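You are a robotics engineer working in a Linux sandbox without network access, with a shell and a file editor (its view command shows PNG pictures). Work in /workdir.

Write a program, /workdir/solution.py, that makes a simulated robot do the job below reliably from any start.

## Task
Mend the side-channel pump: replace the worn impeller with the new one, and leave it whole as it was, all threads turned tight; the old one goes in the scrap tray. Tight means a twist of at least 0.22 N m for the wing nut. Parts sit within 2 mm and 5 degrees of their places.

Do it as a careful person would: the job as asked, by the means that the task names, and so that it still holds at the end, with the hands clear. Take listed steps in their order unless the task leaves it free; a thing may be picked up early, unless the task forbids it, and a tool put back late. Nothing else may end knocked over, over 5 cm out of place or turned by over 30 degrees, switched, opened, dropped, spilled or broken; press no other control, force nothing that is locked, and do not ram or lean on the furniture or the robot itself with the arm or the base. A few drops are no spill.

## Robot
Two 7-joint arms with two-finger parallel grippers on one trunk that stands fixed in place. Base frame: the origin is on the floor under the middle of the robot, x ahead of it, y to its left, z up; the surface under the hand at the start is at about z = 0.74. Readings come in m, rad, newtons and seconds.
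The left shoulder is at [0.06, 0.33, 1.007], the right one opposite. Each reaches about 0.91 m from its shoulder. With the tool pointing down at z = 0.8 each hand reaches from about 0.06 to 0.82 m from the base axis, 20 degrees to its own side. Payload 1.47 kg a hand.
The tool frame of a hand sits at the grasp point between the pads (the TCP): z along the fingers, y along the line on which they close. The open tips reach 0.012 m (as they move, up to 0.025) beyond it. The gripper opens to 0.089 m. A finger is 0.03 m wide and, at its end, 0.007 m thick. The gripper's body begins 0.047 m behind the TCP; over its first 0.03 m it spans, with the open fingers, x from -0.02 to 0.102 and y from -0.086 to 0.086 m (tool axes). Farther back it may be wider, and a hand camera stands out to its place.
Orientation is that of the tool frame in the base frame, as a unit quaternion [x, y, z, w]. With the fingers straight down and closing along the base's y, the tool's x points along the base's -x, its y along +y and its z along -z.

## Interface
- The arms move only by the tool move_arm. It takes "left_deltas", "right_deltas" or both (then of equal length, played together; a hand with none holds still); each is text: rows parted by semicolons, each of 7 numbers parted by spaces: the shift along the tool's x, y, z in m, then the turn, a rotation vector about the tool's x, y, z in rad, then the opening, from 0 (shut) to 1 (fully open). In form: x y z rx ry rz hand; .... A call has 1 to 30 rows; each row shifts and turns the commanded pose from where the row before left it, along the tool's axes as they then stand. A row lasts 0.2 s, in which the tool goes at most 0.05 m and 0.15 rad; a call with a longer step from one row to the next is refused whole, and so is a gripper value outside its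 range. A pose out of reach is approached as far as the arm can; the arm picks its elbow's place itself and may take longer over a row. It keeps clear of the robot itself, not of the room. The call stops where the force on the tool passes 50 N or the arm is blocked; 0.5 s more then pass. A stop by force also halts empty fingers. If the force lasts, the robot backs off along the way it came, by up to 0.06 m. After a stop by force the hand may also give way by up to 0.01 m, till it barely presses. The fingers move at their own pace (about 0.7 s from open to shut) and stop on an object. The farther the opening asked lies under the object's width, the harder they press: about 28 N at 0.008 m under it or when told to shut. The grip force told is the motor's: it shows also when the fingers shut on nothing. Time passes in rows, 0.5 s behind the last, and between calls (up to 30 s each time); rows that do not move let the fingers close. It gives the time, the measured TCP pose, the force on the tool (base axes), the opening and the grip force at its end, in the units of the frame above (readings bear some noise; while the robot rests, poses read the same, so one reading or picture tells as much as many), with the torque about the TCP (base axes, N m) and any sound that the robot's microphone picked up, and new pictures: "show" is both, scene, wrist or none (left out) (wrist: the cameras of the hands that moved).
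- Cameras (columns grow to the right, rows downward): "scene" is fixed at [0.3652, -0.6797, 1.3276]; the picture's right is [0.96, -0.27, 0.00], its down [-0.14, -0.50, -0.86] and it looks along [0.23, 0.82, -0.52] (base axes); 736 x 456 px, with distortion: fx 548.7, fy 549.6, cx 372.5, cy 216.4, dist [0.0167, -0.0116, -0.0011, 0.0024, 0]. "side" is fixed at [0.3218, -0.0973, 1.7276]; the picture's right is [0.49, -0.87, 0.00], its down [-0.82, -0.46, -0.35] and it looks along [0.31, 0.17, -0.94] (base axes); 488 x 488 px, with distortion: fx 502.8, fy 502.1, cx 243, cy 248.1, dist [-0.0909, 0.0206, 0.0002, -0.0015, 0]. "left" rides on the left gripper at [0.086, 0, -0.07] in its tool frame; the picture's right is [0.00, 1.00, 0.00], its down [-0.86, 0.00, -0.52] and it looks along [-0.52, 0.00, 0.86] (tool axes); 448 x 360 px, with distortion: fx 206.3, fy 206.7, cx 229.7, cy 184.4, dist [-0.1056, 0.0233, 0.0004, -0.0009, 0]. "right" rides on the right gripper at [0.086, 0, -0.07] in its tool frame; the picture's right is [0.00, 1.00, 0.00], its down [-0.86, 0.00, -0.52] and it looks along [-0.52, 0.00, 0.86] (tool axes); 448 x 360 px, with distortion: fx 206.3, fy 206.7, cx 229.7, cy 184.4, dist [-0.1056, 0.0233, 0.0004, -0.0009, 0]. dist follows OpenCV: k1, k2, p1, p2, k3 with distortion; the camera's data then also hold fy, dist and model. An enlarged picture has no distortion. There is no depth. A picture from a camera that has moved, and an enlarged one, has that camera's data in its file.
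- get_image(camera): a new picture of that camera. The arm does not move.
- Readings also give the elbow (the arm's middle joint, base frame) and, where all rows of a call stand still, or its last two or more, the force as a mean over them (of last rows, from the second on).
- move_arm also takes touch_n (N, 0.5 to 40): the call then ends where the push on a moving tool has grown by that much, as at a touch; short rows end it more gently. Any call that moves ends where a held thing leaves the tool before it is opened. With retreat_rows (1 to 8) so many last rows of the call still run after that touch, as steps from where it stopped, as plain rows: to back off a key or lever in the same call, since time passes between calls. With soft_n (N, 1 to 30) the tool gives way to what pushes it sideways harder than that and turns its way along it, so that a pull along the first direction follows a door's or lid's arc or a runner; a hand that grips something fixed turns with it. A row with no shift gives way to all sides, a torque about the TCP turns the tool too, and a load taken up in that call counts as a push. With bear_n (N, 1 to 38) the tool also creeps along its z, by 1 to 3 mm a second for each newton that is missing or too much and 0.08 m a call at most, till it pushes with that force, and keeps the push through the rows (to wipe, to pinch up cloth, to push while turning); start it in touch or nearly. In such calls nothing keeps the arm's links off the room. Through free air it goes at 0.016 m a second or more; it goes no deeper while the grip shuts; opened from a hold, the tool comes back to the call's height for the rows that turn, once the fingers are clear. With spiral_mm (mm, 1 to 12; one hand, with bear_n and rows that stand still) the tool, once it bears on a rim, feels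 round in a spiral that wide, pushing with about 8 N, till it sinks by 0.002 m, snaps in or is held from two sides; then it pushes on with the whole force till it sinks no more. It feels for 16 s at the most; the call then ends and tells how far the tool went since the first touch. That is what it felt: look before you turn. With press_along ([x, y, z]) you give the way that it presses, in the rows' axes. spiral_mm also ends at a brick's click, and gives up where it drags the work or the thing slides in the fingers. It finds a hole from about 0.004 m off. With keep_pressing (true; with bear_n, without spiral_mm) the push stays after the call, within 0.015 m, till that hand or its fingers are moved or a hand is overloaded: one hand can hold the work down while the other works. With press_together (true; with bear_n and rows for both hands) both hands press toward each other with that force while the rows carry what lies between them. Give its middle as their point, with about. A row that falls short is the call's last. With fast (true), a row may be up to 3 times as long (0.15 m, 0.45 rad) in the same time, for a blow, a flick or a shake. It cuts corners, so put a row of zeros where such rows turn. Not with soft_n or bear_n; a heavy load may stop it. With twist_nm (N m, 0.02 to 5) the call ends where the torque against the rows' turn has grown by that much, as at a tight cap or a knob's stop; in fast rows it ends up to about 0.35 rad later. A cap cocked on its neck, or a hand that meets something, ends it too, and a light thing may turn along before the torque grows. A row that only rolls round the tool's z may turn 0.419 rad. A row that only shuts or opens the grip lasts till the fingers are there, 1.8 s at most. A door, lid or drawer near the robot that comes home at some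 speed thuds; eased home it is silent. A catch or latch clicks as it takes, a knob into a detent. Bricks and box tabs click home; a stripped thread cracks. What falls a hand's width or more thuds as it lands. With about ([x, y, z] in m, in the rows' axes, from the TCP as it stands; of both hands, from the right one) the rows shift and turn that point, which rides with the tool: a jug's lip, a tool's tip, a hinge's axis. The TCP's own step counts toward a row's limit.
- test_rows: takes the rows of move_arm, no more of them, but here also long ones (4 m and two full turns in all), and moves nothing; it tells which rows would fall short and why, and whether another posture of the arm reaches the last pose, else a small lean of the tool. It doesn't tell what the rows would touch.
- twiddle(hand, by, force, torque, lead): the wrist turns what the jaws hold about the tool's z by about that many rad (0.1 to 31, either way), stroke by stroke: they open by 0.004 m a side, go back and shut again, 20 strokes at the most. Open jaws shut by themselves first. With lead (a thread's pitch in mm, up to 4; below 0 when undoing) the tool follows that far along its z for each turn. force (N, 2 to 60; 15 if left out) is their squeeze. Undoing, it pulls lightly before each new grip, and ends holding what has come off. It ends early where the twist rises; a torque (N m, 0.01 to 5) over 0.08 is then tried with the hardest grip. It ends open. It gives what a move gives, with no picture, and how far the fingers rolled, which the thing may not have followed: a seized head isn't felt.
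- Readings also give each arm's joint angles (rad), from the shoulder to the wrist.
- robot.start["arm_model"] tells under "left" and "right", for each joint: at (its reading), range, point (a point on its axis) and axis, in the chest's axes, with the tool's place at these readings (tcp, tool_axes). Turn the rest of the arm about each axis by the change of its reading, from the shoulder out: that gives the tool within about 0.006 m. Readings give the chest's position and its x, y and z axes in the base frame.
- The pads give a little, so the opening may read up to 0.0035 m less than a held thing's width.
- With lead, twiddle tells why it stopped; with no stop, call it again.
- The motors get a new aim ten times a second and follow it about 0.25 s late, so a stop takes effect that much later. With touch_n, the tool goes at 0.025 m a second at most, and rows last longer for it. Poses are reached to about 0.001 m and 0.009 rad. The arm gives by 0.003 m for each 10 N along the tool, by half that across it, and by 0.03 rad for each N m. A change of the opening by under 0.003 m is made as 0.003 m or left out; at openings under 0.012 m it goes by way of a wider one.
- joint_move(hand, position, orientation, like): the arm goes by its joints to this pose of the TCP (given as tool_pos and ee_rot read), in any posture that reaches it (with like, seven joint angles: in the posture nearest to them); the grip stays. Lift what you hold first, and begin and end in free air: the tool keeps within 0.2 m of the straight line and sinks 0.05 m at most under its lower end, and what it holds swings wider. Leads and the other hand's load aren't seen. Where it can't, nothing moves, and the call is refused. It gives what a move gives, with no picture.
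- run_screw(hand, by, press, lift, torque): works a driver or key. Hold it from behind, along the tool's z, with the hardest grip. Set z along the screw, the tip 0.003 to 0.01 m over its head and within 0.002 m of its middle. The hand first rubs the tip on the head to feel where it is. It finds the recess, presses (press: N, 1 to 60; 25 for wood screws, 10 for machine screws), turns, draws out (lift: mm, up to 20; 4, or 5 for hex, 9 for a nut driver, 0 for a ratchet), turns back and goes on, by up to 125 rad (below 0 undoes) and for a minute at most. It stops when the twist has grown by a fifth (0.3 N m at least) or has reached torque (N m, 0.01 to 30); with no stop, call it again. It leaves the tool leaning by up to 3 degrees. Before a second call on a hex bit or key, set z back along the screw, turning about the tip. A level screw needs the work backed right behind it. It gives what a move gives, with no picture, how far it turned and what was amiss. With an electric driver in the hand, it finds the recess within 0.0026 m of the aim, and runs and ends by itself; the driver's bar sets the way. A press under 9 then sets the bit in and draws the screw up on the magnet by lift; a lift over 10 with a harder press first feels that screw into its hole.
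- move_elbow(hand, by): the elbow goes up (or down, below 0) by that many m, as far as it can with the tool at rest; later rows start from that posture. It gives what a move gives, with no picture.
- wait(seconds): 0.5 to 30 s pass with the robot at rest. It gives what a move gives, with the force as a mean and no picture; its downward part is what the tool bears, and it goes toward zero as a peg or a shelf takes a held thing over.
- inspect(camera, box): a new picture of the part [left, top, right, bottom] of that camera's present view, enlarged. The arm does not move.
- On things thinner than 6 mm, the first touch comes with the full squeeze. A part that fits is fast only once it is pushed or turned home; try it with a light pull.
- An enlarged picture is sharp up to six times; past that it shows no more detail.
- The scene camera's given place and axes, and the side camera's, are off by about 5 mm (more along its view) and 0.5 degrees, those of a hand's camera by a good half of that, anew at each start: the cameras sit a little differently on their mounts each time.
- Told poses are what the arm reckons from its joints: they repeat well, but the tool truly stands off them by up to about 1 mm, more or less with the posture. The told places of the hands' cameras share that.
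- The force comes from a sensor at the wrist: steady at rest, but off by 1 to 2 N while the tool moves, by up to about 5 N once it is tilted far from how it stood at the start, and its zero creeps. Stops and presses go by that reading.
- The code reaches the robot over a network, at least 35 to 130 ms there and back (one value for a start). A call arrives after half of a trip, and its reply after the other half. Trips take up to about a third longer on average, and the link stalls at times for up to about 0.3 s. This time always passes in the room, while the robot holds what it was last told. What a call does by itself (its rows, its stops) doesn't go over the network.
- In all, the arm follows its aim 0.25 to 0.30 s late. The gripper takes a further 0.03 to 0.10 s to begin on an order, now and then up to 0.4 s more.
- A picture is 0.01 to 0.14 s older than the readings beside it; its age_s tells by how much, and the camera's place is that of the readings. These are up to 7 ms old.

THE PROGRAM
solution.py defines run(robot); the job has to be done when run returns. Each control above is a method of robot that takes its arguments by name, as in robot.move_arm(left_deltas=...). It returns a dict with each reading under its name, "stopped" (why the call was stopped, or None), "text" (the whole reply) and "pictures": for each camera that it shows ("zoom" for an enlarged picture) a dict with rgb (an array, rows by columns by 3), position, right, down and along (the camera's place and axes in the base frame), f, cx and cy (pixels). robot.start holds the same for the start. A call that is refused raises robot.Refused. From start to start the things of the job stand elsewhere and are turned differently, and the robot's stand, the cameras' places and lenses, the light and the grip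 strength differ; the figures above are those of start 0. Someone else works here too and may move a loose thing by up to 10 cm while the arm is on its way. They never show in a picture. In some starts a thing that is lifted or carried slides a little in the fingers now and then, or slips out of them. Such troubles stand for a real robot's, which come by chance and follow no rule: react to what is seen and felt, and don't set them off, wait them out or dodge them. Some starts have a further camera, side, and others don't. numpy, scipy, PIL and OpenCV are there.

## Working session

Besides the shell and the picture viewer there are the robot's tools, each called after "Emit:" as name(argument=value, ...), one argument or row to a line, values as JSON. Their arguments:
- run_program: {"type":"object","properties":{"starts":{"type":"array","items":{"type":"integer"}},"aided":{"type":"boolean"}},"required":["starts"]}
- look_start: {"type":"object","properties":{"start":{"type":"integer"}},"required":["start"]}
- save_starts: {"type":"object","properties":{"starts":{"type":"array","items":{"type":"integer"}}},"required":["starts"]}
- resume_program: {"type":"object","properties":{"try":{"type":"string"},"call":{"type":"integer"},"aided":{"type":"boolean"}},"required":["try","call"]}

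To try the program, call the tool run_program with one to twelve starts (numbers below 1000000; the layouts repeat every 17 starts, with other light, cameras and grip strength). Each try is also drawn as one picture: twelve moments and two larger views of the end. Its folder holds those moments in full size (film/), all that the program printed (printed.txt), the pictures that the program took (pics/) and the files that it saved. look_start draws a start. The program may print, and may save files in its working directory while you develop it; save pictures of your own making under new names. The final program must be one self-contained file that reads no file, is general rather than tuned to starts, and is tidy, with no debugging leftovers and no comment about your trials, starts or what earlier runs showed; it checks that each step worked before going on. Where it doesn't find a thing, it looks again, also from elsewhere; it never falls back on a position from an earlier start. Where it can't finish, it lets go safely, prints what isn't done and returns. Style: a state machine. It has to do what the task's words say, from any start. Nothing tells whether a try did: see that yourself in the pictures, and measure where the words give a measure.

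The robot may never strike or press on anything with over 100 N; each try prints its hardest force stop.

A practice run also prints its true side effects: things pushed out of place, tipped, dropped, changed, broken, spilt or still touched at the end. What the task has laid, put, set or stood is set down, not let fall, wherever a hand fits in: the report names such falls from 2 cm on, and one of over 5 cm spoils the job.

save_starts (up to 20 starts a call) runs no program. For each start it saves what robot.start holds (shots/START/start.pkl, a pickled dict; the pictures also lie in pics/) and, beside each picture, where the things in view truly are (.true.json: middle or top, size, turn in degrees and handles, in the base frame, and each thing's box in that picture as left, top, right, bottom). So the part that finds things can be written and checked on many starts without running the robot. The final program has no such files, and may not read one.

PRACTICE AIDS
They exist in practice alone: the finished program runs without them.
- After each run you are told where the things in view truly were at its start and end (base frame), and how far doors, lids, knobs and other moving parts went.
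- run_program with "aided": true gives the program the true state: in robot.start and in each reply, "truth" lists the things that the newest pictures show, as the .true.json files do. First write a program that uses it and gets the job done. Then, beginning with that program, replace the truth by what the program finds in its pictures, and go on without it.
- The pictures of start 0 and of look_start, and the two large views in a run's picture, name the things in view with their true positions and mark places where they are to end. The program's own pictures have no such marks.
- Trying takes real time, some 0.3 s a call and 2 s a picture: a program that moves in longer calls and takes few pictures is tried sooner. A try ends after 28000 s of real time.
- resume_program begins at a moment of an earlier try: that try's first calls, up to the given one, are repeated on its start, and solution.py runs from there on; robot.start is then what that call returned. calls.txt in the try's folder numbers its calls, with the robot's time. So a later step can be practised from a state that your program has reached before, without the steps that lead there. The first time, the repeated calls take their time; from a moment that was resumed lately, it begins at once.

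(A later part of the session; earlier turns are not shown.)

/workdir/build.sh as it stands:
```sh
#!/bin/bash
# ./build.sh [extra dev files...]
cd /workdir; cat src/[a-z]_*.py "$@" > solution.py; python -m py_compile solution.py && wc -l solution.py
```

```bash
cd /workdir && cat src/e_bench.py
```

```text
# ---------------------------------------------------------------- the things on the bench

REST = np.array((0.58, 0.48))
LOOKOUT_Z = BENCH + 0.23
LOOKOUTS = np.array([(0.56, 0.10), (0.46, -0.05), (0.46, 0.32), (0.62, 0.32), (0.46, -0.25), (0.62, -0.22)])


class Thing:
    """Something on the bench, with the pose in which it was last seen or left."""

    def __init__(self, name, shape, period, tint, tint_spread):
        self.name, self.shape, self.period = name, shape, period * DEG
        self.tint, self.tint_spread = np.array(tint), np.array(tint_spread)
        self.at = None

    def has_tint(self, tints):
        return np.linalg.norm((tints - self.tint) / self.tint_spread, axis=-1) < 1

    def turns(self, at):
        """The pose at all the turns about its own axis that look different."""
        return [at @ level(yaw=yaw) for yaw in np.arange(0, self.period - 1e-6, 6 * DEG)]

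    def seen_at(self, at):
        """Note a pose, as the one of its look-alikes that is turned least from the last."""
        if self.at is not None:
            alikes = [at @ level(yaw=yaw) for yaw in np.arange(0, 2 * math.pi - 1e-6, self.period)]
            at = min(alikes, key=lambda alike: np.linalg.norm(turn_between(self.at, alike)))
        self.at = at


class Part(Thing):
    """A part of the pump. It is gripped by a round boss `width` across, with the fingertips at the
    height `tips` over its foot. In the pump its foot meets a stud or the shaft at the height `entry`.
    """

    def __init__(self, *thing, width, tips, entry, grip_yaws=range(0, 360, 10)):
        super().__init__(*thing)
        self.width, self.tips, self.entry = width * MM, tips * MM, BENCH + entry * MM
        self.grip_yaws = [yaw * DEG for yaw in grip_yaws]
        self.seat = None

    def grasps(self):
        """Tool poses in the part's frame."""
        return [pointing((0, 0, self.tips + fingertip(self.width)), yaw) for yaw in self.grip_yaws]

    def in_line(self, at):
        """Whether a pose is on the axis of the part's seat."""
        return self.seat is not None and apart(at, self.seat) < 3 * MM and tilt(at) < 4 * DEG

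    def seated(self):
        return self.in_line(self.at) and abs(self.at[2, 3] - self.seat[2, 3]) < 2.5 * MM


class Bench:
    """The two hands and the things they work on: finding, taking and putting down."""

    def __init__(self, robot):
        self.hands = [Hand(robot, "left"), Hand(robot, "right")]
        self.worker = self.chosen = self.hands[0]
        orange, grey = ((0.80, -0.92), (0.25, 0.40)), ((0.25, 0.03), (0.15, 0.18))
        self.pump = Thing("pump", CLOSED_PUMP, 360, *orange)
        self.tray = Thing("scrap tray", TRAY_SHAPE, 180, (1.30, -0.07), (0.50, 0.25))
        self.cover = Part("cover", COVER_SHAPE, 180, *orange, width=36, tips=21.5, entry=STUD_TOP)
        self.plate = Part("port plate", PLATE_SHAPE, 180, *grey, width=42, tips=8, entry=STUD_TOP)
        hub = dict(width=24, tips=16, entry=SHAFT_TOP)
        self.worn = Part("worn impeller", IMPELLER_SHAPE, 60, (0.46, -0.18), (0.20, 0.22), **hub)
        self.new = Part("new impeller", IMPELLER_SHAPE, 60, (0.46, -0.83), (0.20, 0.38), **hub)
        self.nuts = [Part("wing nut", NUT_SHAPE, 180, *grey, width=17, tips=2.5, entry=STUD_TOP,
                          grip_yaws=(0, 180)) for _ in STUDS]
        self.things = [self.pump, self.tray, self.cover, self.plate, self.worn, self.new, *self.nuts]
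        self.overviews = []

    # ---- sharing the work

    @staticmethod
    def rest(hand):
        """Move a hand out of the way, to its own side."""
        place = REST * (1, hand.sign)
        if np.linalg.norm(hand.tool[:2, 3] - place) > 0.02:
            hand.travel(hand.over(place, LOOKOUT_Z, hand.easy_wind()))
        if hand.contorted():
            hand.take_posture(hand.tool)

    def hand_for(self, place, z=TRAVEL_Z):
        """The hand for a place: the worker at the pump, else the chosen one if it reaches, else the nearer."""
        if self.pump.at is not None and np.linalg.norm(self.pump.at[:2, 3] - place[:2]) < 0.1:
            return self.worker
        if self.chosen.reaches(self.chosen.over(place, z)):
            return self.chosen
        return min(self.hands, key=lambda hand: np.linalg.norm(hand.shoulder[:2] - place[:2]))

    def use(self, hand):
        for other in self.hands:
            if other is not hand or (hand.contorted() and not hand.part):
                self.rest(other)
        return hand

    def others(self, thing):
        return [other for other in self.things if other is not thing and other.at is not None]

    # ---- finding

    def hover(self, place, z=TRAVEL_Z, wind=None):
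        """Bring an empty, open hand over a place, rolled as little as it takes to see well."""
        hand = self.use(self.hand_for(place, z))
        if wind is None:
            wind = EASY_WIND if hand.wound() < math.pi else 2 * math.pi - EASY_WIND
        hand.travel(hand.over(place, z, wind), FULL_OPENING)
        return hand

    def floor_at(self, at):
        """The height of what carries a thing that stands beside the pump."""
        return BENCH + (4 * MM if self.in_tray(at) else 0)

    def in_tray(self, at):
        return self.tray.at is not None and (abs((inverse(self.tray.at) @ at)[:2, 3]) < (0.056, 0.066)).all()

    def is_another(self, thing, at):
        """Whether a pose is that of the other nut."""
        return any(apart(at, nut.at) < 0.008 for nut in self.others(thing) if thing in self.nuts and nut in self.nuts)

    def sight(self, thing, near):
        """Look closely for a thing near a pose. Note its pose and tell True if it is there."""
        middle = apply(near, thing.shape.middle)
        hand = self.hover(middle, max(TRAVEL_Z, middle[2] + 1.3 * thing.shape.radius))
        view = hand.look(middle, thing.shape.radius + 0.015)
        at = view.best_fit(thing.shape, thing.turns(near), 0.02, LOOSE)
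        if view.likeness(thing, at) < GOOD_MATCH or self.is_another(thing, at):
            return False
        floor = self.floor_at(at) if isinstance(thing, Part) else BENCH
        if tilt(at) < 4 * DEG and abs(at[2, 3] - floor) < 6 * MM:
            foot = view.on_plane(view.project(at[:3, 3])[0], floor)
            at = fit([view], thing.shape, level(foot, heading(at)), STANDING)
        thing.seen_at(at)
        return True

    def overlook(self, place):
        """Take a wide picture from high over a place; returns the hand that took it."""
        hand = self.hover(place, LOOKOUT_Z)
        self.overviews.append(hand.look())
        return hand

    def spots(self, thing, hand):
        """The poses at which the last wide picture seems to show the thing, the likeliest first."""
        overview, found = self.overviews[-1], []
        for pixel in overview.patches(thing)[:5]:
            middle = overview.on_plane(pixel, BENCH + thing.shape.middle[2])
            if not (0.25 < middle[0] < 0.9 and abs(middle[1]) < 0.6):
                continue
            view = hand.look(middle, thing.shape.radius + 0.03)
            at = view.best_fit(thing.shape, thing.turns(level((*middle[:2], BENCH))), 0.035, STANDING)
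            found.append((view.likeness(thing, at), at))
            if found[-1][0] > GOOD_MATCH + 0.1 and not self.is_another(thing, at):
                break
        return [at for likeness, at in sorted(found, key=lambda pair: -pair[0]) if likeness > GOOD_MATCH - 0.12]

    def search(self, thing, start):
        """Poses at which the thing may lie, from one lookout after the other."""
        lookouts = sorted(LOOKOUTS, key=lambda place: np.linalg.norm(place - start[:2]))
        for place in [np.array([min(start[0], 0.62), start[1]]), *lookouts]:
            yield from self.spots(thing, self.overlook(place))

    def locate(self, thing):
        """Find a thing: where it was last, or else round about."""
        if thing.at is not None and self.sight(thing, thing.at):
            return
        start = self.worker.tool if thing.at is None else thing.at
        if not any(self.sight(thing, at) for at in self.search(thing, start[:3, 3])):
            raise Trouble(f"the {thing.name} wasn't found")

    def measure_in_hand(self, hand):
        """See how the held part lies in the fingers."""
        part, tool = hand.part, hand.tool
        guess = tool @ hand.held
        view = hand.look(apply(guess, part.shape.middle), part.shape.radius + 0.004)
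        at = fit([view], part.shape, guess, IN_JAWS, tool)
        if view.match(part.shape, at) < GOOD_MATCH + 0.1:
            swings = [tool @ nudged(hand.held, np.array([0, 0, slide * MM, 0, swing * DEG, spin * DEG]))
                      for slide in (0, 5) for swing in range(-24, 25, 8) for spin in (-10, 0, 10)]
            fits = [fit([view], part.shape, swing, IN_JAWS, tool) for swing in view.sweep(part.shape, swings, 0.01)]
            at = max([at, *fits], key=lambda at: view.match(part.shape, at))
        if part.shape is IMPELLER_SHAPE:
            at = max((at, at @ level(yaw=30 * DEG)), key=lambda at: view.match(BORE_SHAPE, at))
        if view.match(part.shape, at) < GOOD_MATCH - 0.1:
            return False
        hand.held = inverse(tool) @ at
        return True

    # ---- taking and putting down

    def crowding(self, tool, opening, part):
        """How badly the open gripper would close in on the bench and on other things."""
        points = apply(tool, gripper_shape(round(opening, 3)).points)
        gaps = [points[:, 2] - BENCH] + [other.shape.clearance(apply(inverse(other.at), points))
                                         for other in self.others(part)]
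        return sum(max(0.0, 8 - gap.min() / MM) ** 2 for gap in gaps)

    @staticmethod
    def strain(hand, tool):
        """How far a pose is from the easy ones, which keep the camera on the robot's side."""
        wind = hand.wind(tool)
        if not LEAST_WIND < wind < MOST_WIND:
            return 1000.0
        return abs(min(wind, 2 * math.pi - wind) - EASY_WIND)

    def take(self, part, goal=None):
        """Grip a part that has just been seen, in a way that also suits its goal, and lift it."""
        hand = self.use(self.hand_for(part.at[:3, 3]))
        opening = part.width + 0.020

        def cost(grasp):
            tool = part.at @ grasp
            return (self.strain(hand, tool) + (0 if goal is None else self.strain(hand, goal @ grasp))
                    + 0.15 * abs(hand.wind(tool) - hand.wound()) + 0.2 * self.crowding(tool, opening, part))

        upright = part.at @ min(part.grasps(), key=cost)
        tool = hand.leant_out(upright)
        tool = lifted(tool, 0.015 * np.linalg.norm(turn_between(upright, tool)))
        before = tool @ pose((0, 0, part.tips - 2 * part.shape.middle[2] - 0.008))
        hand.travel(before, opening)
        hand.move(hand.leant_out(before), 0.03)
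        if hand.move(tool, 0.005, touch_n=6) and hand.tool[2, 3] > tool[2, 3] + 3 * MM:
            hand.move(hand.leant_out(before))
            raise Trouble(f"the fingers met something on their way to the {part.name}")
        hand.set_jaws(0.0)
        if abs(hand.opening - part.width) > 4 * MM:
            hand.set_jaws(opening)
            raise Trouble(f"the fingers didn't close on the {part.name}")
        hand.part, hand.held = part, inverse(hand.tool) @ part.at
        hand.held[1, 3] = 0
        self.lift_off(hand)
        return hand

    @staticmethod
    def lift_off(hand):
        """Draw the held part straight up, off the studs or the shaft if it is on them."""
        part = hand.part
        foot = hand.tool @ hand.held
        if not part.in_line(foot):
            return
        goal = lifted(hand.tool, max(0.0, part.entry + 4 * MM - foot[2, 3]))
        for _ in range(4):
            if not hand.move(goal, 0.005, touch_n=15):
                return
            hand.shift(np.array([*np.clip(0.2 * MM * hand.force[:2], -MM, MM), -MM]))
            goal[:2, 3] = hand.tool[:2, 3]
        hand.release()
        raise Trouble(f"the {part.name} sticks")

    def free_spot(self, part, hands, avoid=()):
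        """The bare piece of bench nearest to the pump that suits a part and these hands."""
        room = max(0.03, float(np.linalg.norm(part.shape.corners[:, :2], axis=1).max())) + 0.028
        spots = np.array([(x, y, BENCH + 0.005) for x in np.arange(0.33, 0.72, 0.015)
                          for y in np.arange(-0.3, 0.5, 0.015)])
        spots = spots[spots[:, 0] < self.pump.at[0, 3]]
        for other in self.others(part):
            spots = spots[other.shape.clearance(apply(inverse(other.at), spots)) > room]
        disc = np.vstack([ring(share * (room - 0.005), -0.005, sides=16) for share in (0.2, 0.5, 0.75, 1)])
        for spot in sorted(spots, key=lambda spot: np.linalg.norm(spot - self.pump.at[:3, 3] + (0.05, 0, 0))):
            if (all(hand.reaches(hand.over(spot, TRAVEL_Z + 0.08)) for hand in hands)
                    and all(np.linalg.norm(spot[:2] - place[:2]) > room for place in avoid)
                    and any(view.shows_bare_bench(spot + disc) for view in self.overviews)):
                return np.array([*spot[:2], BENCH])
        raise Trouble(f"no free place for the {part.name} was found")

    def standing(self, hand, place):
        """The tool pose that stands the held part on a place."""
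        yaw = hand.bearing(place) + hand.sign * hand.easy_wind() - yaw_and_lean(inverse(hand.held))[0]
        upright = level(place, yaw) @ inverse(hand.held)
        tool = hand.leant_out(upright)
        return lifted(tool, place[2] - apply(tool @ hand.held, hand.part.shape.corners)[:, 2].min())

    def set_down(self, hand, place):
        """Lower the held part onto a place and let it go; tell False if something is in the way."""
        part = hand.part
        tool = self.standing(hand, place)
        hand.travel(tool)
        hand.move(hand.leant_out(lifted(tool, 0.042)), 0.02)
        hand.move(lifted(tool, -0.008), 0.005, touch_n=3)
        if hand.tool[2, 3] > tool[2, 3] + 0.010:
            return False
        hand.release()
        part.at = level((*part.at[:2, 3], place[2]), heading(part.at))
        return True

    def park(self, hand, hands=None):
        """Put the held part down on a free piece of the bench."""
        tried = []
        while len(tried) < 4:
            tried.append(self.free_spot(hand.part, hands or [hand], tried))
            if self.set_down(hand, tried[-1]):
                return
        raise Trouble(f"the {hand.part.name} couldn't be put down")

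    def bring(self, part, hand, goal=None):
        """Get a part that has just been seen into this hand, passing it over the bench if need be."""
        self.chosen = hand
        holder = self.take(part, goal if self.hand_for(part.at[:3, 3]) is hand else None)
        if holder is not hand or hand.askew() > 5 * DEG:
            self.park(holder, [holder, hand])
            self.locate(part)
            if self.take(part, goal) is not hand:
                raise Trouble(f"the {part.name} lies beyond the {hand.side} hand")
```

```bash
cd /workdir && cat src/f_job.py; cat dev/tail.py dev/res.py dev/off.py
```

```text
# ---------------------------------------------------------------- the job

TIGHT = 0.42          # N m, well over the 0.22 N m that is asked
RAMP = 0.7            # N m for each rad that a nut is turned on once it bears on the cover
FREE_RUN = 5.7 * MM   # how far a nut that has just taken can be run down without meeting the cover
NUT_OPENING = 0.047   # lets the wings pass between the pads
HUB_GRIP, WING_GRIP = (2.5 * MM, 17 * MM), (13 * MM, 4 * MM)   # height of the tips, width in the jaws
UNDO, SCREW_ON = -1, 1
TRIES = 6


class State(enum.Enum):
    """The steps of the job, in their order."""
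    SURVEY = "find the pump, the tray and the new impeller"
    CALIBRATE = "measure the pump and the hand's camera"
    UNDO_NUTS = "take the wing nuts off"
    LIFT_COVER = "take the cover off"
    LIFT_PLATE = "take the port plate off"
    SCRAP_WORN = "put the worn impeller in the scrap tray"
    FIT_NEW = "put the new impeller on the shaft"
    FIT_PLATE = "put the port plate back"
    FIT_COVER = "put the cover back"
    RUN_NUTS_ON = "screw the wing nuts on"
    TIGHTEN = "tighten the wing nuts"
    DONE = "done"


class Repair:
    """The state machine. A state ends in the next one, or raises Trouble and is entered again;
    each one starts from what it sees, so that it picks up after a slip or a moved thing.
    """

    def __init__(self, robot):
        self.robot = robot
        self.bench = Bench(robot)
        self.state = State.SURVEY
        self.nuts_left = []

    @property
    def hand(self):
        return self.bench.worker

    def run(self):
        troubles = 0
        while self.state is not State.DONE and troubles < TRIES:
            self.bench.chosen = self.hand
            try:
                following = getattr(self, self.state.name.lower())()
                if following is not self.state:
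                    print(f"done: {self.state.value}")
                self.state, troubles = following, 0
            except (Trouble, self.robot.Refused) as trouble:
                print(f"trouble: {trouble}")
                troubles += 1
                self.empty_hands()
        for hand in self.bench.hands:
            self.attempt(self.bench.rest, hand)
        if self.state is not State.DONE:
            steps = list(State)
            print("not done:", "; ".join(step.value for step in steps[steps.index(self.state):-1]))

    def attempt(self, action, *arguments, **options):
        try:
            action(*arguments, **options)
        except (Trouble, self.robot.Refused) as trouble:
            print(f"trouble: {trouble}")

    def empty_hands(self):
        """Put down what is held, and loosen the fingers."""
        for hand in self.bench.hands:
            if hand.part:
                self.attempt(self.bench.lift_off, hand)
            if hand.part:
                self.attempt(self.bench.park, hand)
            if hand.part:
                self.attempt(hand.move, lifted(hand.tool, BENCH - hand.tool[2, 3]), 0.01, touch_n=4)
            if hand.part:
                hand.let_go()
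            if hand.jaws == 0:
                self.attempt(hand.set_jaws, max(NUT_OPENING, hand.opening + 0.015))

    def with_each_nut(self, action, state, following):
        """Deal with one more nut; go on to the following state after the last."""
        self.nuts_left = self.nuts_left or list(self.bench.nuts)
        action(self.nuts_left[0])
        self.nuts_left.pop(0)
        return state if self.nuts_left else following

    # ---- the states

    def survey(self):
        bench = self.bench
        left, right = bench.hands
        self.attempt(right.take_posture, right.over(REST * (1, -1), LOOKOUT_Z))
        left.take_posture(left.over(LOOKOUTS[0], LOOKOUT_Z))
        for place in LOOKOUTS[:3]:
            hand = bench.overlook(place)
            for thing in (bench.pump, bench.new, bench.tray):
                if thing.at is None:
                    thing.at = next(iter(bench.spots(thing, hand)), None)
        bench.locate(bench.pump)
        bench.worker = min(bench.hands, key=lambda hand: np.linalg.norm(hand.shoulder - bench.pump.at[:3, 3]))
        return State.CALIBRATE

    def calibrate(self):
        """Fit the camera's mount to pictures of the pump from all round, then place the seats."""
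        bench, pump = self.bench, self.bench.pump
        middle = apply(pump.at, CLOSED_PUMP.middle)
        self.hand.mount, views, poses = np.zeros(6), [], []
        for rise, wind in ((0.07, 35), (0, 35), (0, 125), (0, 215), (0.07, 215), (0, 305)):
            view = bench.hover(middle, TRAVEL_Z + rise, wind * DEG).look(middle, 0.075)
            at = view.best_fit(CLOSED_PUMP, [pump.at], 0.015, STANDING)
            views.append(view)
            poses.append(at)
        mount, at = fit_mount(views, CLOSED_PUMP, poses)
        if min(view.match(CLOSED_PUMP, at) for view in views) < GOOD_MATCH:
            bench.locate(pump)
            raise Trouble("the pictures of the pump don't agree")
        self.hand.mount = mount
        pump.at, pump.shape = level((*at[:2, 3], BENCH), heading(at)), OPEN_PUMP
        for part, z in ((bench.cover, COVER_Z), (bench.plate, PLATE_Z), (bench.worn, IMPELLER_Z)):
            part.at = part.seat = lifted(pump.at, z * MM)
        for nut, y in zip(bench.nuts, STUDS):
            nut.at = pump.at @ level((0, y * MM, NUT_Z * MM))
        return State.UNDO_NUTS

    def undo_nuts(self):
        return self.with_each_nut(self.take_nut_off, State.UNDO_NUTS, State.LIFT_COVER)

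    def lift_cover(self):
        self.put_aside(self.bench.cover)
        return State.LIFT_PLATE

    def lift_plate(self):
        self.put_aside(self.bench.plate)
        return State.SCRAP_WORN

    def scrap_worn(self):
        bench, worn, tray = self.bench, self.bench.worn, self.bench.tray
        if tray.at is None:
            bench.locate(tray)
        hand = bench.chosen = bench.hand_for(tray.at[:3, 3])
        bench.locate(worn)
        if not bench.in_tray(worn.at):
            bench.bring(worn, hand)
            self.lay_in_tray(hand)
            bench.locate(worn)
        if not bench.in_tray(worn.at):
            raise Trouble("the worn impeller isn't in the tray")
        return State.FIT_NEW

    def fit_new(self):
        if self.bench.new.seat is None:
            self.measure_shaft()
        self.put_in(self.bench.new)
        return State.FIT_PLATE

    def fit_plate(self):
        self.put_in(self.bench.plate)
        return State.FIT_COVER

    def fit_cover(self):
        self.put_in(self.bench.cover)
        return State.RUN_NUTS_ON

    def run_nuts_on(self):
        return self.with_each_nut(self.run_nut_on, State.RUN_NUTS_ON, State.TIGHTEN)

    def tighten(self):
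        return self.with_each_nut(self.tighten_nut, State.TIGHTEN, State.DONE)

    # ---- cover, plate and impellers

    def stands_aside(self, part):
        """Whether a part stands on the bench, well clear of the pump."""
        feet = apply(inverse(self.bench.pump.at) @ part.at, part.shape.corners)
        return tilt(part.at) < 4 * DEG and OPEN_PUMP.clearance(feet).min() > 0.01

    def put_aside(self, part):
        self.bench.locate(part)
        if not self.stands_aside(part):
            self.bench.park(self.bench.take(part), [self.hand])

    def lay_in_tray(self, hand):
        """Look at the tray past the held part, and set that down in its middle."""
        bench, tray = self.bench, self.bench.tray
        middle = apply(tray.at, TRAY_SHAPE.middle)
        hand.travel(hand.over(middle, BENCH + 0.17, hand.easy_wind()))
        view = hand.look(middle, 0.19, past_part=True)
        guesses = [pose((x, y, 0)) @ at for at in tray.turns(tray.at) for x in (-0.06, 0, 0.06) for y in (-0.06, 0, 0.06)]
        at = view.best_fit(TRAY_SHAPE, guesses, 0.04, STANDING)
        tray.at = at if view.likeness(tray, at) > GOOD_MATCH - 0.1 else None
        if tray.at is None or not bench.set_down(hand, tray.at[:3, 3] + 4 * MM * UP):
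            tray.at = None
            raise Trouble("the tray isn't where it was")

    def measure_shaft(self):
        """See that the housing is empty, and which way the shaft's flats stand."""
        bench, pump = self.bench, self.bench.pump
        top = apply(pump.at, SHAFT_SHAPE.middle)
        view = bench.hover(top).look(top, 0.02)
        at = view.best_fit(SHAFT_SHAPE, bench.new.turns(pump.at), 0.003, STANDING)
        if view.match(SHAFT_SHAPE, at) < GOOD_MATCH:
            raise Trouble("the bare shaft isn't seen")
        bench.new.seat = level(pump.at[:3, 3] + IMPELLER_Z * MM * UP, heading(at))

    def put_in(self, part):
        bench = self.bench
        bench.locate(part)
        if not part.seated():
            bench.bring(part, self.hand, None if part is bench.new else part.seat)
            self.insert(part)
            bench.locate(part)
        if not part.seated():
            raise Trouble(f"the {part.name} doesn't sit in its place")

    def line_up(self, seat, height):
        """Hold the part on a seat's axis, its foot at this height."""
        hand = self.hand
        hand.settle(lifted(seat, height - seat[2, 3]) @ inverse(hand.held))

    def check_hold(self):
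        if not self.bench.measure_in_hand(self.hand) or self.hand.askew() > 7 * DEG:
            raise Trouble(f"the {self.hand.part.name} lies badly in the fingers")

    def insert(self, part):
        """Lower the held part over the studs or the shaft onto its seat, and let it go."""
        hand = self.hand

        def nearest_seat():
            if part is not self.bench.new:
                return part.seat
            return min((part.seat @ level(yaw=k * part.period) for k in range(6)),
                       key=lambda seat: self.bench.strain(hand, seat @ inverse(hand.held))
                       + 0.3 * abs(hand.wind(seat @ inverse(hand.held)) - hand.wound()))

        hand.travel(nearest_seat() @ inverse(hand.held))
        for feel_round in (False, False, True):
            self.check_hold()
            self.line_up(nearest_seat(), part.entry + 3 * MM)
            if self.lower(part, feel_round):
                hand.release()
                part.at = part.seat
                return
            self.bench.lift_off(hand)
        raise Trouble(f"the {part.name} doesn't go in")

    def lower(self, part, feel_round):
        """Go down, giving way to sideways pushes; tell whether the part came to its seat."""
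        hand = self.hand

        def gap():
            return (hand.tool @ hand.held)[2, 3] - part.seat[2, 3]

        unloaded = hand.force
        for push in (6, 9, 12):
            hand.move(lifted(hand.tool, -gap() - 5 * MM), 0.003, touch_n=push)
            if gap() < 2.5 * MM:
                return True
            hand.shift(np.zeros(3))
            hand.shift(np.array([*np.clip(0.25 * MM * (hand.force - unloaded)[:2], -MM, MM), 0]))
        if feel_round:
            hand.play([hand.row()] * 3, bear_n=10, spiral_mm=3)
        return gap() < 2.5 * MM

    # ---- the wing nuts

    def see_on_stud(self, nut):
        """Look for a nut on its stud, and tell whether it is there. The first look places the stud."""
        if nut.seat is not None and not nut.in_line(nut.at):
            return False
        middle = apply(nut.at, NUT_SHAPE.middle)
        view = self.bench.hover(middle).look(middle, 0.028)
        if nut.seat is None:
            at = view.best_fit(NUT_SHAPE, nut.turns(nut.at), 0.004, STANDING)
        else:
            seen = view.best_fit(NUT_SHAPE, nut.turns(nut.at), 0.008, LOOSE)
            at = fit([view], NUT_SHAPE, level((*nut.seat[:2, 3], seen[2, 3]), heading(seen)), ON_STUD)
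        if view.match(NUT_SHAPE, at) < GOOD_MATCH + 0.1:
            return False
        nut.at = level(at[:3, 3], heading(at))
        if nut.seat is None:
            nut.seat = nut.at
        return True

    def wind_left(self, wind, way):
        """How far the wrist can still roll from this wind, the given way."""
        return wind - LEAST_WIND if way * self.hand.sign > 0 else MOST_WIND - wind

    def reach_for(self, nut, grip, way):
        """Bring the open fingers round a nut on its stud, rolled back for a long stroke.
        Returns the rows that take out the last error and shut them.
        """
        hand = self.hand
        tools = [nut.at @ pointing((0, 0, grip[0] + fingertip(grip[1])), yaw) for yaw in (0, math.pi)]
        tool = max(tools, key=lambda tool: self.wind_left(hand.wind(tool), way)
                   if LEAST_WIND - 2 * DEG < hand.wind(tool) < MOST_WIND + 2 * DEG else 0)
        hand.jaws = NUT_OPENING
        hand.play([hand.row()] + hand.rows_to_roll(hand.sign * (hand.wound() - hand.wind(tool))))
        if np.linalg.norm(hand.tool[:3, 3] - tool[:3, 3]) > 0.015:
            hand.move(tool, 0.015)
        rows = hand.rows_to(tool, 0.015)
        hand.jaws = 0.0
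        return rows + [hand.row()], hand.wind(tool)

    def note_turn(self, nut, angle):
        """Follow a turn of the nut in the fingers, which is positive when it is screwed on."""
        z = max(nut.seat[2, 3], nut.at[2, 3] - PITCH * angle / (2 * math.pi))
        nut.at = level((*nut.seat[:2, 3], z), heading(self.hand.tool))

    def check_grip(self, grip):
        if abs(self.hand.opening - grip[1]) > 4 * MM:
            raise Trouble("the fingers didn't close on the wing nut")

    def stroke(self, nut, grip, way):
        """Give a nut half a turn, or as much of it as the wrist can, and keep hold."""
        hand = self.hand
        rows, wind = self.reach_for(nut, grip, way)
        angle = way * min(math.pi, self.wind_left(wind, way))
        jammed = hand.play(rows + hand.rows_to_roll(angle, PITCH * angle / (2 * math.pi)), touch_n=20)
        self.check_grip(grip)
        self.note_turn(nut, hand.sign * (wind - hand.wound()))
        if jammed:
            raise Trouble("a wing nut doesn't turn freely")

    def comes_off(self, nut):
        """Pull lightly at the nut in the fingers. If the thread holds it, ease off again."""
        hand = self.hand
        height, force = hand.tool[2, 3], hand.force[2]
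        hand.shift(4 * MM * UP)
        if hand.tool[2, 3] > height + 1.5 * MM and hand.force[2] > force - 2.5:
            if not hand.part:
                hand.part, hand.held = nut, inverse(nut.grasps()[0])
            return True
        hand.play([hand.row((0, 0, 4 * MM))])
        return False

    def take_nut_off(self, nut):
        if not self.see_on_stud(nut):
            if nut.seat is None:
                raise Trouble("a wing nut isn't seen on its stud")
            self.bench.locate(nut)
        if not nut.in_line(nut.at):
            return self.put_aside(nut)
        if nut.seated():
            self.stroke(nut, WING_GRIP, UNDO)
        for _ in range(20):
            self.stroke(nut, HUB_GRIP, UNDO)
            if nut.at[2, 3] > nut.entry - 2 * MM and self.comes_off(nut):
                return self.bench.park(self.hand)
        raise Trouble("a wing nut doesn't come off")
< truncated lines 352-354 >
...hread took."""
        hand = self.hand
        wind = LEAST_WIND + 200 * DEG if hand.sign > 0 else MOST_WIND - 200 * DEG
        hand.travel(hand.over(nut.seat[:3, 3], wind=wind))
        for dx, dy in ((0, 0), (0, 0), (1, 0), (-1, 0), (0, 1), (0, -1)):
            self.check_hold()
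            place = nut.seat[:3, 3] + (dx * MM, dy * MM, 0)
            self.line_up(level(place, hand.bearing(place) + hand.sign * wind), nut.entry + 3 * MM)
            hand.move(lifted(hand.tool, -8 * MM), 0.0015, touch_n=3)
            foot = hand.tool @ hand.held
            turning = [foot @ level((0, 0, -PITCH * angle / (2 * math.pi)), -angle) @ inverse(hand.held)
                       for angle in np.linspace(0, 200 * DEG, 26)]
            hand.play([hand.row((0, 0, 1.2 * MM))] + hand.rows_along(turning), twist_nm=0.25)
            if not self.comes_off(nut):
                hand.let_go()
                nut.at = level(nut.seat[:3, 3] + (FREE_RUN + 0.6 * MM) * UP, heading(nut.at))
                return
        raise Trouble("a wing nut's thread doesn't take")

    def run_nut_on(self, nut):
        """Screw a nut down until it is just short of the cover."""
        hand = self.hand
        if not self.see_on_stud(nut):
            self.bench.locate(nut)
        if nut.in_line(nut.at):
            hand.play(self.reach_for(nut, HUB_GRIP, SCREW_ON)[0])
            self.check_grip(HUB_GRIP)
            self.comes_off(nut)
        else:
            self.bench.bring(nut, hand)
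        free_run = nut.at[2, 3] - nut.seat[2, 3] - 1.5 * MM
        if hand.part:
            self.start_thread(nut)
            free_run = FREE_RUN
        for _ in range(int(free_run / (PITCH / 2))):
            self.stroke(nut, WING_GRIP, SCREW_ON)
        hand.set_jaws(NUT_OPENING)

    def turn_tight(self, nut):
        """Turn a nut by its wings, in ever smaller steps, until it is tight or the wrist goes no further.
        Returns the twist that the wrist feels.
        """
        hand = self.hand
        rows, wind = self.reach_for(nut, WING_GRIP, SCREW_ON)
        unloaded = hand.read("wrist_torque")[2]
        hand.play(rows)
        self.check_grip(WING_GRIP)
        twist, step = 0.0, 3 * DEG
        while twist < TIGHT and step < self.wind_left(hand.wound(), SCREW_ON) and hand.opening < 0.008:
            hand.play(hand.rows_to_roll(step, PITCH * step / (2 * math.pi), 0.15))
            twist = hand.read("wrist_torque")[2] - unloaded
            if twist > TIGHT - 0.1:
                twist = hand.twist(4) - unloaded
            step = max(4 * DEG, (TIGHT - max(0.0, twist)) / RAMP)
        self.note_turn(nut, hand.sign * (wind - hand.wound()))
        hand.set_jaws(NUT_OPENING)
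        return twist

    def tighten_nut(self, nut):
        if not self.see_on_stud(nut):
            raise Trouble("a wing nut isn't seen on its stud")
        for _ in range(8):
            twist = self.turn_tight(nut)
            if twist >= TIGHT:
                break
        if twist < 0.75 * TIGHT:
            raise Trouble("a wing nut doesn't get tight")
        if not (self.see_on_stud(nut) and nut.seated()):
            raise Trouble("a wing nut isn't down on the cover")
        print(f"a wing nut is tight at {twist:.2f} N m")


def run(robot):
    Repair(robot).run()


# ================= dev logging
import pickle, os, time as _time, inspect as _insp
np.set_printoptions(precision=2, suppress=True, linewidth=200)
DEV = dict(n=0, views=0, t0=_time.time(), truth={})
def _fmt(at): return 'None' if at is None else f'{(at[:3,3]*1e3).round(1)} y{heading(at)/DEG:.1f} t{tilt(at)/DEG:.1f}'
import sys as _sys
def _who():
    f = _sys._getframe(2); out = []
    while f and len(out) < 3:
        if f.f_code.co_name not in ('new', 'move', '<lambda>', 'attempt', '<genexpr>'): out.append(f.f_code.co_name)
        f = f.f_back
    return '<'.join(out[:2])
class _Robot:
    def __init__(s, r): s.r = r; s.Refused = r.Refused; s.start = r.start
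    def __getattr__(s, name):
        f = getattr(s.r, name)
        def call(**kw):
            DEV['n'] += 1; out = f(**kw); DEV['last'] = out; DEV['time'] = out.get('time', DEV.get('time'))
            if 'truth' in out and name == 'inspect': DEV['truth'] = out['truth']
            if name == 'inspect': DEV['pic'] = out['pictures']['zoom']
            extra = [l for l in out['text'].split('\n') if not l.startswith(('stops so far','time','left_','right_','chest','left joints','right joints','zoom'))]
            extra = [e for e in extra if 'as was asked' not in e]
            if name in ('joint_move', 'move_elbow'): print('      *', DEV['n'], name, kw['hand'], np.array(out[kw['hand']+'_joint angles']))
            if extra and name != 'inspect': print('      !', DEV['n'], name, [e.split('; the commanded')[0][:150] for e in extra])
            return out
        return call
def _wrap(cls, name, after):
    old = getattr(cls, name)
    def new(self, *a, **k):
        r = old(self, *a, **k); after(self, r, *a, **k); return r
    setattr(cls, name, new)
def _play(h, r, rows, **k):
    t = h.tool; y, lean = yaw_and_lean(t)
    print(f"    #{DEV['n']} {DEV['time']} {h.side[0]} {_who()} n{len(rows)} p{(t[:3,3]*1e3).round(1)} u{h.wound()/DEG:.1f} l{np.linalg.norm(lean)/DEG:.1f} F{h.force} Tz{h.read('wrist_torque')[2]} w{h.opening*1e3:.1f} e{h.elbow_swing()*1e3:.0f} j{h.read('joint angles')[:3].round(1)}", 'STOP' if r else '')
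_wrap(Hand, 'play', _play)
def _look(h, v, *a, **k):
    DEV['views'] += 1; v.id = DEV['views']; p = dict(DEV['pic']); t = h.tool
    p.update(tcp=t[:3,3], R=t[:3,:3], w=h.opening, mount=h.mount, bench=h.bench_tint, truth=DEV['truth'] or None)
    pickle.dump(p, open(f'v{v.id:03d}.pkl', 'wb')); print(f"   view {v.id} #{DEV['n']} {h.side} {_who()} j{h.read('joint angles')}")
_wrap(Hand, 'look', _look)
_names = {id(v): k for k, v in list(globals().items()) if isinstance(v, Shape)}
def _match(v, r, shape, at):
    if _sys._getframe(2).f_code.co_name not in ('<lambda>', 'likeness'): print(f"     match v{getattr(v,'id',0)} {_names.get(id(shape))} {_fmt(at)} = {r:.2f}")
_wrap(View, 'match', _match)
def _like(v, r, thing, at):
    t = v.tints_at(apply(at, thing.shape.core))
    tr = [(x['centre'], x['yaw'], x['tilt']) for x in (DEV['truth'] or []) if 'centre' in x and thing.name in x['name']]
    print(f"     like v{v.id} {thing.name} {_fmt(at)} = {r:.2f} (m {v.match(thing.shape, at):.2f} share {thing.has_tint(t).mean() if len(t) else 0:.2f} tint {np.median(t,0) if len(t) else 0})", tr or '')
_wrap(View, 'likeness', _like)
def _inhand(b, r, hand): print('     IN HAND', r, hand.part.name, (hand.held[:3,3]*1e3).round(2), 'askew %.1f' % (hand.askew()/DEG))
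_wrap(Bench, 'measure_in_hand', _inhand)
def _cal(s, r): print('   MOUNT', s.hand.mount*1e3, _fmt(s.bench.pump.at))
_wrap(Repair, 'calibrate', _cal)
def _tw(h, r, n): print(f'     twist {n} {r:.3f}')
_wrap(Hand, 'twist', _tw)
def _snap(rep, tag):
    b = rep.bench
    st = dict(things=[(t.at, getattr(t, 'seat', None)) for t in b.things], hands=[(h.mount, h.bench_tint) for h in b.hands], worker=b.hands.index(b.worker), nuts=[b.nuts.index(n) for n in rep.nuts_left], overviews=[v.id for v in b.overviews], pump_open=b.pump.shape is OPEN_PUMP, state=tag, n=DEV['n'], views=DEV['views'])
    pickle.dump(st, open(f"state_{DEV['n']:04d}_{tag}.pkl", 'wb'))
for _s in list(State)[:-1]:
    def _mk(name):
        old = getattr(Repair, name)
        def new(self):
            if name == globals().get('STOP_AT'): return State.DONE
            print(f"== {name} call {DEV['n']} t={DEV.get('time')} real {_time.time()-DEV['t0']:.0f}"); _snap(self, name); return old(self)
        setattr(Repair, name, new)
    _mk(_s.name.lower())
RESUME = globals().get('RESUME')
def _resume(r):
    st, views = pickle.loads(RESUME)
    start = r.r.wait(seconds=0.5); start['pictures'] = {s: r.r.get_image(camera=s)['pictures'][s] for s in ('left', 'right')}
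    r.start = start; rep = Repair(r); b = rep.bench; DEV['n'] = st['n'] + 3; DEV['views'] = st['views']
    for t, (at, seat) in zip(b.things, st['things']):
        t.at = at
        if isinstance(t, Part): t.seat = seat
    for h, (m, bt) in zip(b.hands, st['hands']): h.mount, h.bench_tint, h.jaws = m, bt, h.opening
    b.worker = b.hands[st['worker']]; rep.nuts_left = [b.nuts[i] for i in st['nuts']]
    if st.get('pump_open', True): b.pump.shape = OPEN_PUMP
    for i, p in views.items():
        T = np.eye(4); T[:3,:3] = p['R']; T[:3,3] = p['tcp']
        v = View(p, p['mount'], [(gripper_shape(round(p['w'], 3)), T)], p['bench']); v.id = i; b.overviews.append(v); pickle.dump(p, open(f'v{i:03d}.pkl', 'wb'))
    rep.state = State[st['state'].upper()]
    return rep
def run(robot):
    r = _Robot(robot); rep = _resume(r) if RESUME else Repair(r)
    rep.run(); print('END', DEV['n'], DEV['time'], 'real', round(_time.time()-DEV['t0']))
# python dev/res.py runs/NNN_startS CALL [stop_state] -> builds solution.py resuming from that snapshot
import sys,glob,pickle,os,subprocess
d,n=sys.argv[1],int(sys.argv[2])
f=sorted(glob.glob(f'{d}/state_{n:04d}_*.pkl'),key=os.path.getmtime)[-1]; st=pickle.load(open(f,'rb'))
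ids=st['overviews'] if st['overviews'] and isinstance(st['overviews'][0],int) else [1]
views={i:pickle.load(open(f'{d}/v{i:03d}.pkl','rb')) for i in ids}
open('tmp/resume.py','w').write(f'\nRESUME = {pickle.dumps((st,views))!r}\n'+(f'STOP_AT = {sys.argv[3]!r}\n' if len(sys.argv)>3 else ''))
print(f); subprocess.run(['./build.sh','tmp/resume.py','dev/tail.py'])
import pickle, glob, sys, time, os
os.environ['OMP_NUM_THREADS']='1'
src=''.join(open(f'/workdir/src/{n}.py').read() for n in (os.environ.get('SRC') or 'a_head b_shapes c_view').split())
exec(src)
np.set_printoptions(precision=2, suppress=True, linewidth=160)
def lv(pat, mount=np.zeros(6)):
    out=[]
    for f in sorted(glob.glob('/workdir/runs/'+pat+'.pkl')):
        p=pickle.load(open(f,'rb')); T=np.eye(4); T[:3,:3]=p['R']; T[:3,3]=p['tcp']
        v=View(p,p.get('mount',mount),[(gripper_shape(round(p['w'],3)),T)],p.get('bench',np.array([-.26,-.1]))); v.name=f; v.tool=T; v.truth=p.get('truth'); v.p=p; out.append(v)
    return out
def draw(v, items, s=1, gain=1.0):
    im=cv2.resize(np.clip(v.rgb[...,::-1]*gain,0,255).astype(np.uint8),None,fx=s,fy=s,interpolation=cv2.INTER_CUBIC)
    for shape,at in items:
        _,px,_=v.outline(shape,at)
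        for u in px:
            a,b=int(round((u[0]+.5)*s-.5)),int(round((u[1]+.5)*s-.5)); im[b:b+2,a:a+2]=(255,0,255)
    return im
def sheet(ims, cols, path='/workdir/tmp/m.png'):
    h=max(i.shape[0] for i in ims); w=max(i.shape[1] for i in ims); W=np.zeros((h*((len(ims)+cols-1)//cols),w*cols,3),np.uint8)
    for k,i in enumerate(ims): W[(k//cols)*h:(k//cols)*h+i.shape[0],(k%cols)*w:(k%cols)*w+i.shape[1]]=i
    cv2.imwrite(path,W)
def fmt(at): return f'{at[:3,3]*1e3} yaw {heading(at)/DEG:.1f} tilt {tilt(at)/DEG:.1f}'
```

```bash
cd /workdir && sed -n 330,360p src/f_job.py; cat tmp/exp.py | head -60; nproc; free -g; ls runs; ls runs/016_start18 | head -30
```

```text
        hand.shift(4 * MM * UP)
        if hand.tool[2, 3] > height + 1.5 * MM and hand.force[2] > force - 2.5:
            if not hand.part:
                hand.part, hand.held = nut, inverse(nut.grasps()[0])
            return True
        hand.play([hand.row((0, 0, 4 * MM))])
        return False

    def take_nut_off(self, nut):
        if not self.see_on_stud(nut):
            if nut.seat is None:
                raise Trouble("a wing nut isn't seen on its stud")
            self.bench.locate(nut)
        if not nut.in_line(nut.at):
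            return self.put_aside(nut)
        if nut.seated():
            self.stroke(nut, WING_GRIP, UNDO)
        for _ in range(20):
            self.stroke(nut, HUB_GRIP, UNDO)
            if nut.at[2, 3] > nut.entry - 2 * MM and self.comes_off(nut):
                return self.bench.park(self.hand)
        raise Trouble("a wing nut doesn't come off")

    def start_thread(self, nut):
        """Set the held nut on its stud and turn it until a light pull shows that the thread took."""
        hand = self.hand
        wind = LEAST_WIND + 200 * DEG if hand.sign > 0 else MOST_WIND - 200 * DEG
        hand.travel(hand.over(nut.seat[:3, 3], wind=wind))
        for dx, dy in ((0, 0), (0, 0), (1, 0), (-1, 0), (0, 1), (0, -1)):
            self.check_hold()
            place = nut.seat[:3, 3] + (dx * MM, dy * MM, 0)

def run(robot):
    global STOP_AT
    r = _Robot(robot); rep = Repair(r); STOP_AT = 'undo_nuts'
    rep.survey(); rep.calibrate()
    hand, nut = rep.hand, rep.bench.nuts[0]
    rep.see_on_stud(rep.bench.nuts[1]); rep.see_on_stud(nut)
    def breakaway():
        rows, wind = rep.reach_for(nut, WING_GRIP, UNDO); hand.play(rows)
        for i in range(9):
            hand.play(hand.rows_to_roll(-2.5*DEG)); hand.twist(2)
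        rep.note_turn(nut, 0); hand.set_jaws(NUT_OPENING)
    def stroke(grip, deg, step, **o):
        rows, wind = rep.reach_for(nut, grip, np.sign(deg)); a = np.sign(deg) * min(abs(deg)*DEG, rep.wind_left(wind, np.sign(deg)))
        print('  STROKE', a/DEG, 'from', wind/DEG)
        try: s = hand.play(rows + hand.rows_to_roll(a, PITCH*a/2/math.pi, step), **o)
        except Trouble as t: print(t)
        rep.note_turn(nut, hand.sign*(wind-hand.wound()))
    def tight():
        rows, wind = rep.reach_for(nut, WING_GRIP, SCREW_ON); hand.play(rows)
        hand.play(hand.rows_to_roll(90*DEG, step=0.06), twist_nm=0.15)
        for i in range(8):
            hand.play(hand.rows_to_roll(3*DEG))
            if hand.twist(3) > 0.4: break
        rep.note_turn(nut, 0); hand.set_jaws(NUT_OPENING)
    def see():
        hand.set_jaws(NUT_OPENING); rep.see_on_stud(nut); print('   TRUTH', [(x['centre'], x['yaw']) for x in DEV['truth'] if 'nut' in x['name']])
    print('BREAKAWAY initial'); breakaway(); stroke(WING_GRIP, -60, 0.4); see()
    print('TIGHT'); tight(); see(); print('BREAKAWAY'); breakaway(); see()
    print('HUB 170'); stroke(HUB_GRIP, 170, 0.4, twist_nm=0.15, touch_n=20); see()
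    print('HUB 170 on tight'); stroke(HUB_GRIP, 170, 0.4, twist_nm=0.15, touch_n=20); see()
    print('BREAKAWAY'); breakaway(); see()
    print('HUB 200'); stroke(HUB_GRIP, 200, 0.15, twist_nm=0.15, touch_n=20); see()
2
               total        used        free      shared  buff/cache   available
Mem:               3           0           3           0           0           3
Swap:              0           0           0
002_start10
003_start1
004_start0
005_start0
006_start0
007_start0
008_start10
009_start10
010_start10
012_start10
013_start10
014_start0
014_start10
015_start0
016_start18
016_start36
016_start63
calls.txt
film
film.png
pics
printed.txt
solution.py
state_0000_survey.pkl
state_0013_calibrate.pkl
state_0028_undo_nuts.pkl
state_0063_undo_nuts.pkl
state_0094_undo_nuts.pkl
state_0148_undo_nuts.pkl
state_0204_undo_nuts.pkl
state_0259_undo_nuts.pkl
v001.pkl
v002.pkl
v003.pkl
v004.pkl
v005.pkl
v006.pkl
v007.pkl
v008.pkl
v009.pkl
v010.pkl
v011.pkl
v012.pkl
v013.pkl
v014.pkl
v015.pkl
v016.pkl
```

```bash
cd /workdir && grep -n -i -E "slip|trouble|left the tool|==" runs/016_start18/printed.txt | head -40; grep -n -i -E "slip|trouble|left the tool|==" runs/016_start63/printed.txt | head -40; cat runs/016_start18/*.txt | grep -i -E "thud|sound" | head
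```

```text
1:== survey call 0 t=None real 0
24:== calibrate call 13 t=13.9 real 19
48:== undo_nuts call 28 t=26.9 real 38
83:      ! 62 move_arm ['heard: thud', 'stopped in row 5 (left hand): the held thing left the tool']
84:trouble: the wing nut slipped out of the fingers
86:== undo_nuts call 63 t=112.3 real 154
159:trouble: a place is out of the right hand's reach
160:== undo_nuts call 94 t=128.9 real 195
283:trouble: the wing nut wasn't found
284:== undo_nuts call 148 t=170.7 real 279
411:trouble: the wing nut wasn't found
412:== undo_nuts call 204 t=214.5 real 357
536:trouble: the wing nut wasn't found
537:== undo_nuts call 259 t=255.7 real 437
664:trouble: the wing nut wasn't found
1:== survey call 0 t=None real 0
24:== calibrate call 13 t=13.3 real 19
48:== undo_nuts call 28 t=25.7 real 37
87:== undo_nuts call 65 t=114.5 real 154
128:== lift_cover call 103 t=202.6 real 288
147:== lift_plate call 117 t=223.3 real 319
160:      ! 128 move_arm ['heard: thud', 'stopped in row 4 (left hand): the held thing left the tool']
161:trouble: the port plate slipped out of the fingers
163:== lift_plate call 129 t=239.5 real 338
179:== scrap_worn call 137 t=244.6 real 347
220:== fit_new call 168 t=290.3 real 411
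252:== fit_plate call 190 t=315.4 real 445
278:== fit_cover call 207 t=336.7 real 476
306:== run_nuts_on call 226 t=359.0 real 510
345:== run_nuts_on call 259 t=437.1 real 630
393:== tighten call 299 t=527.6 real 741
425:== tighten call 332 t=570.4 real 807
      ! 62 move_arm ['heard: thud', 'stopped in row 5 (left hand): the held thing left the tool']
```

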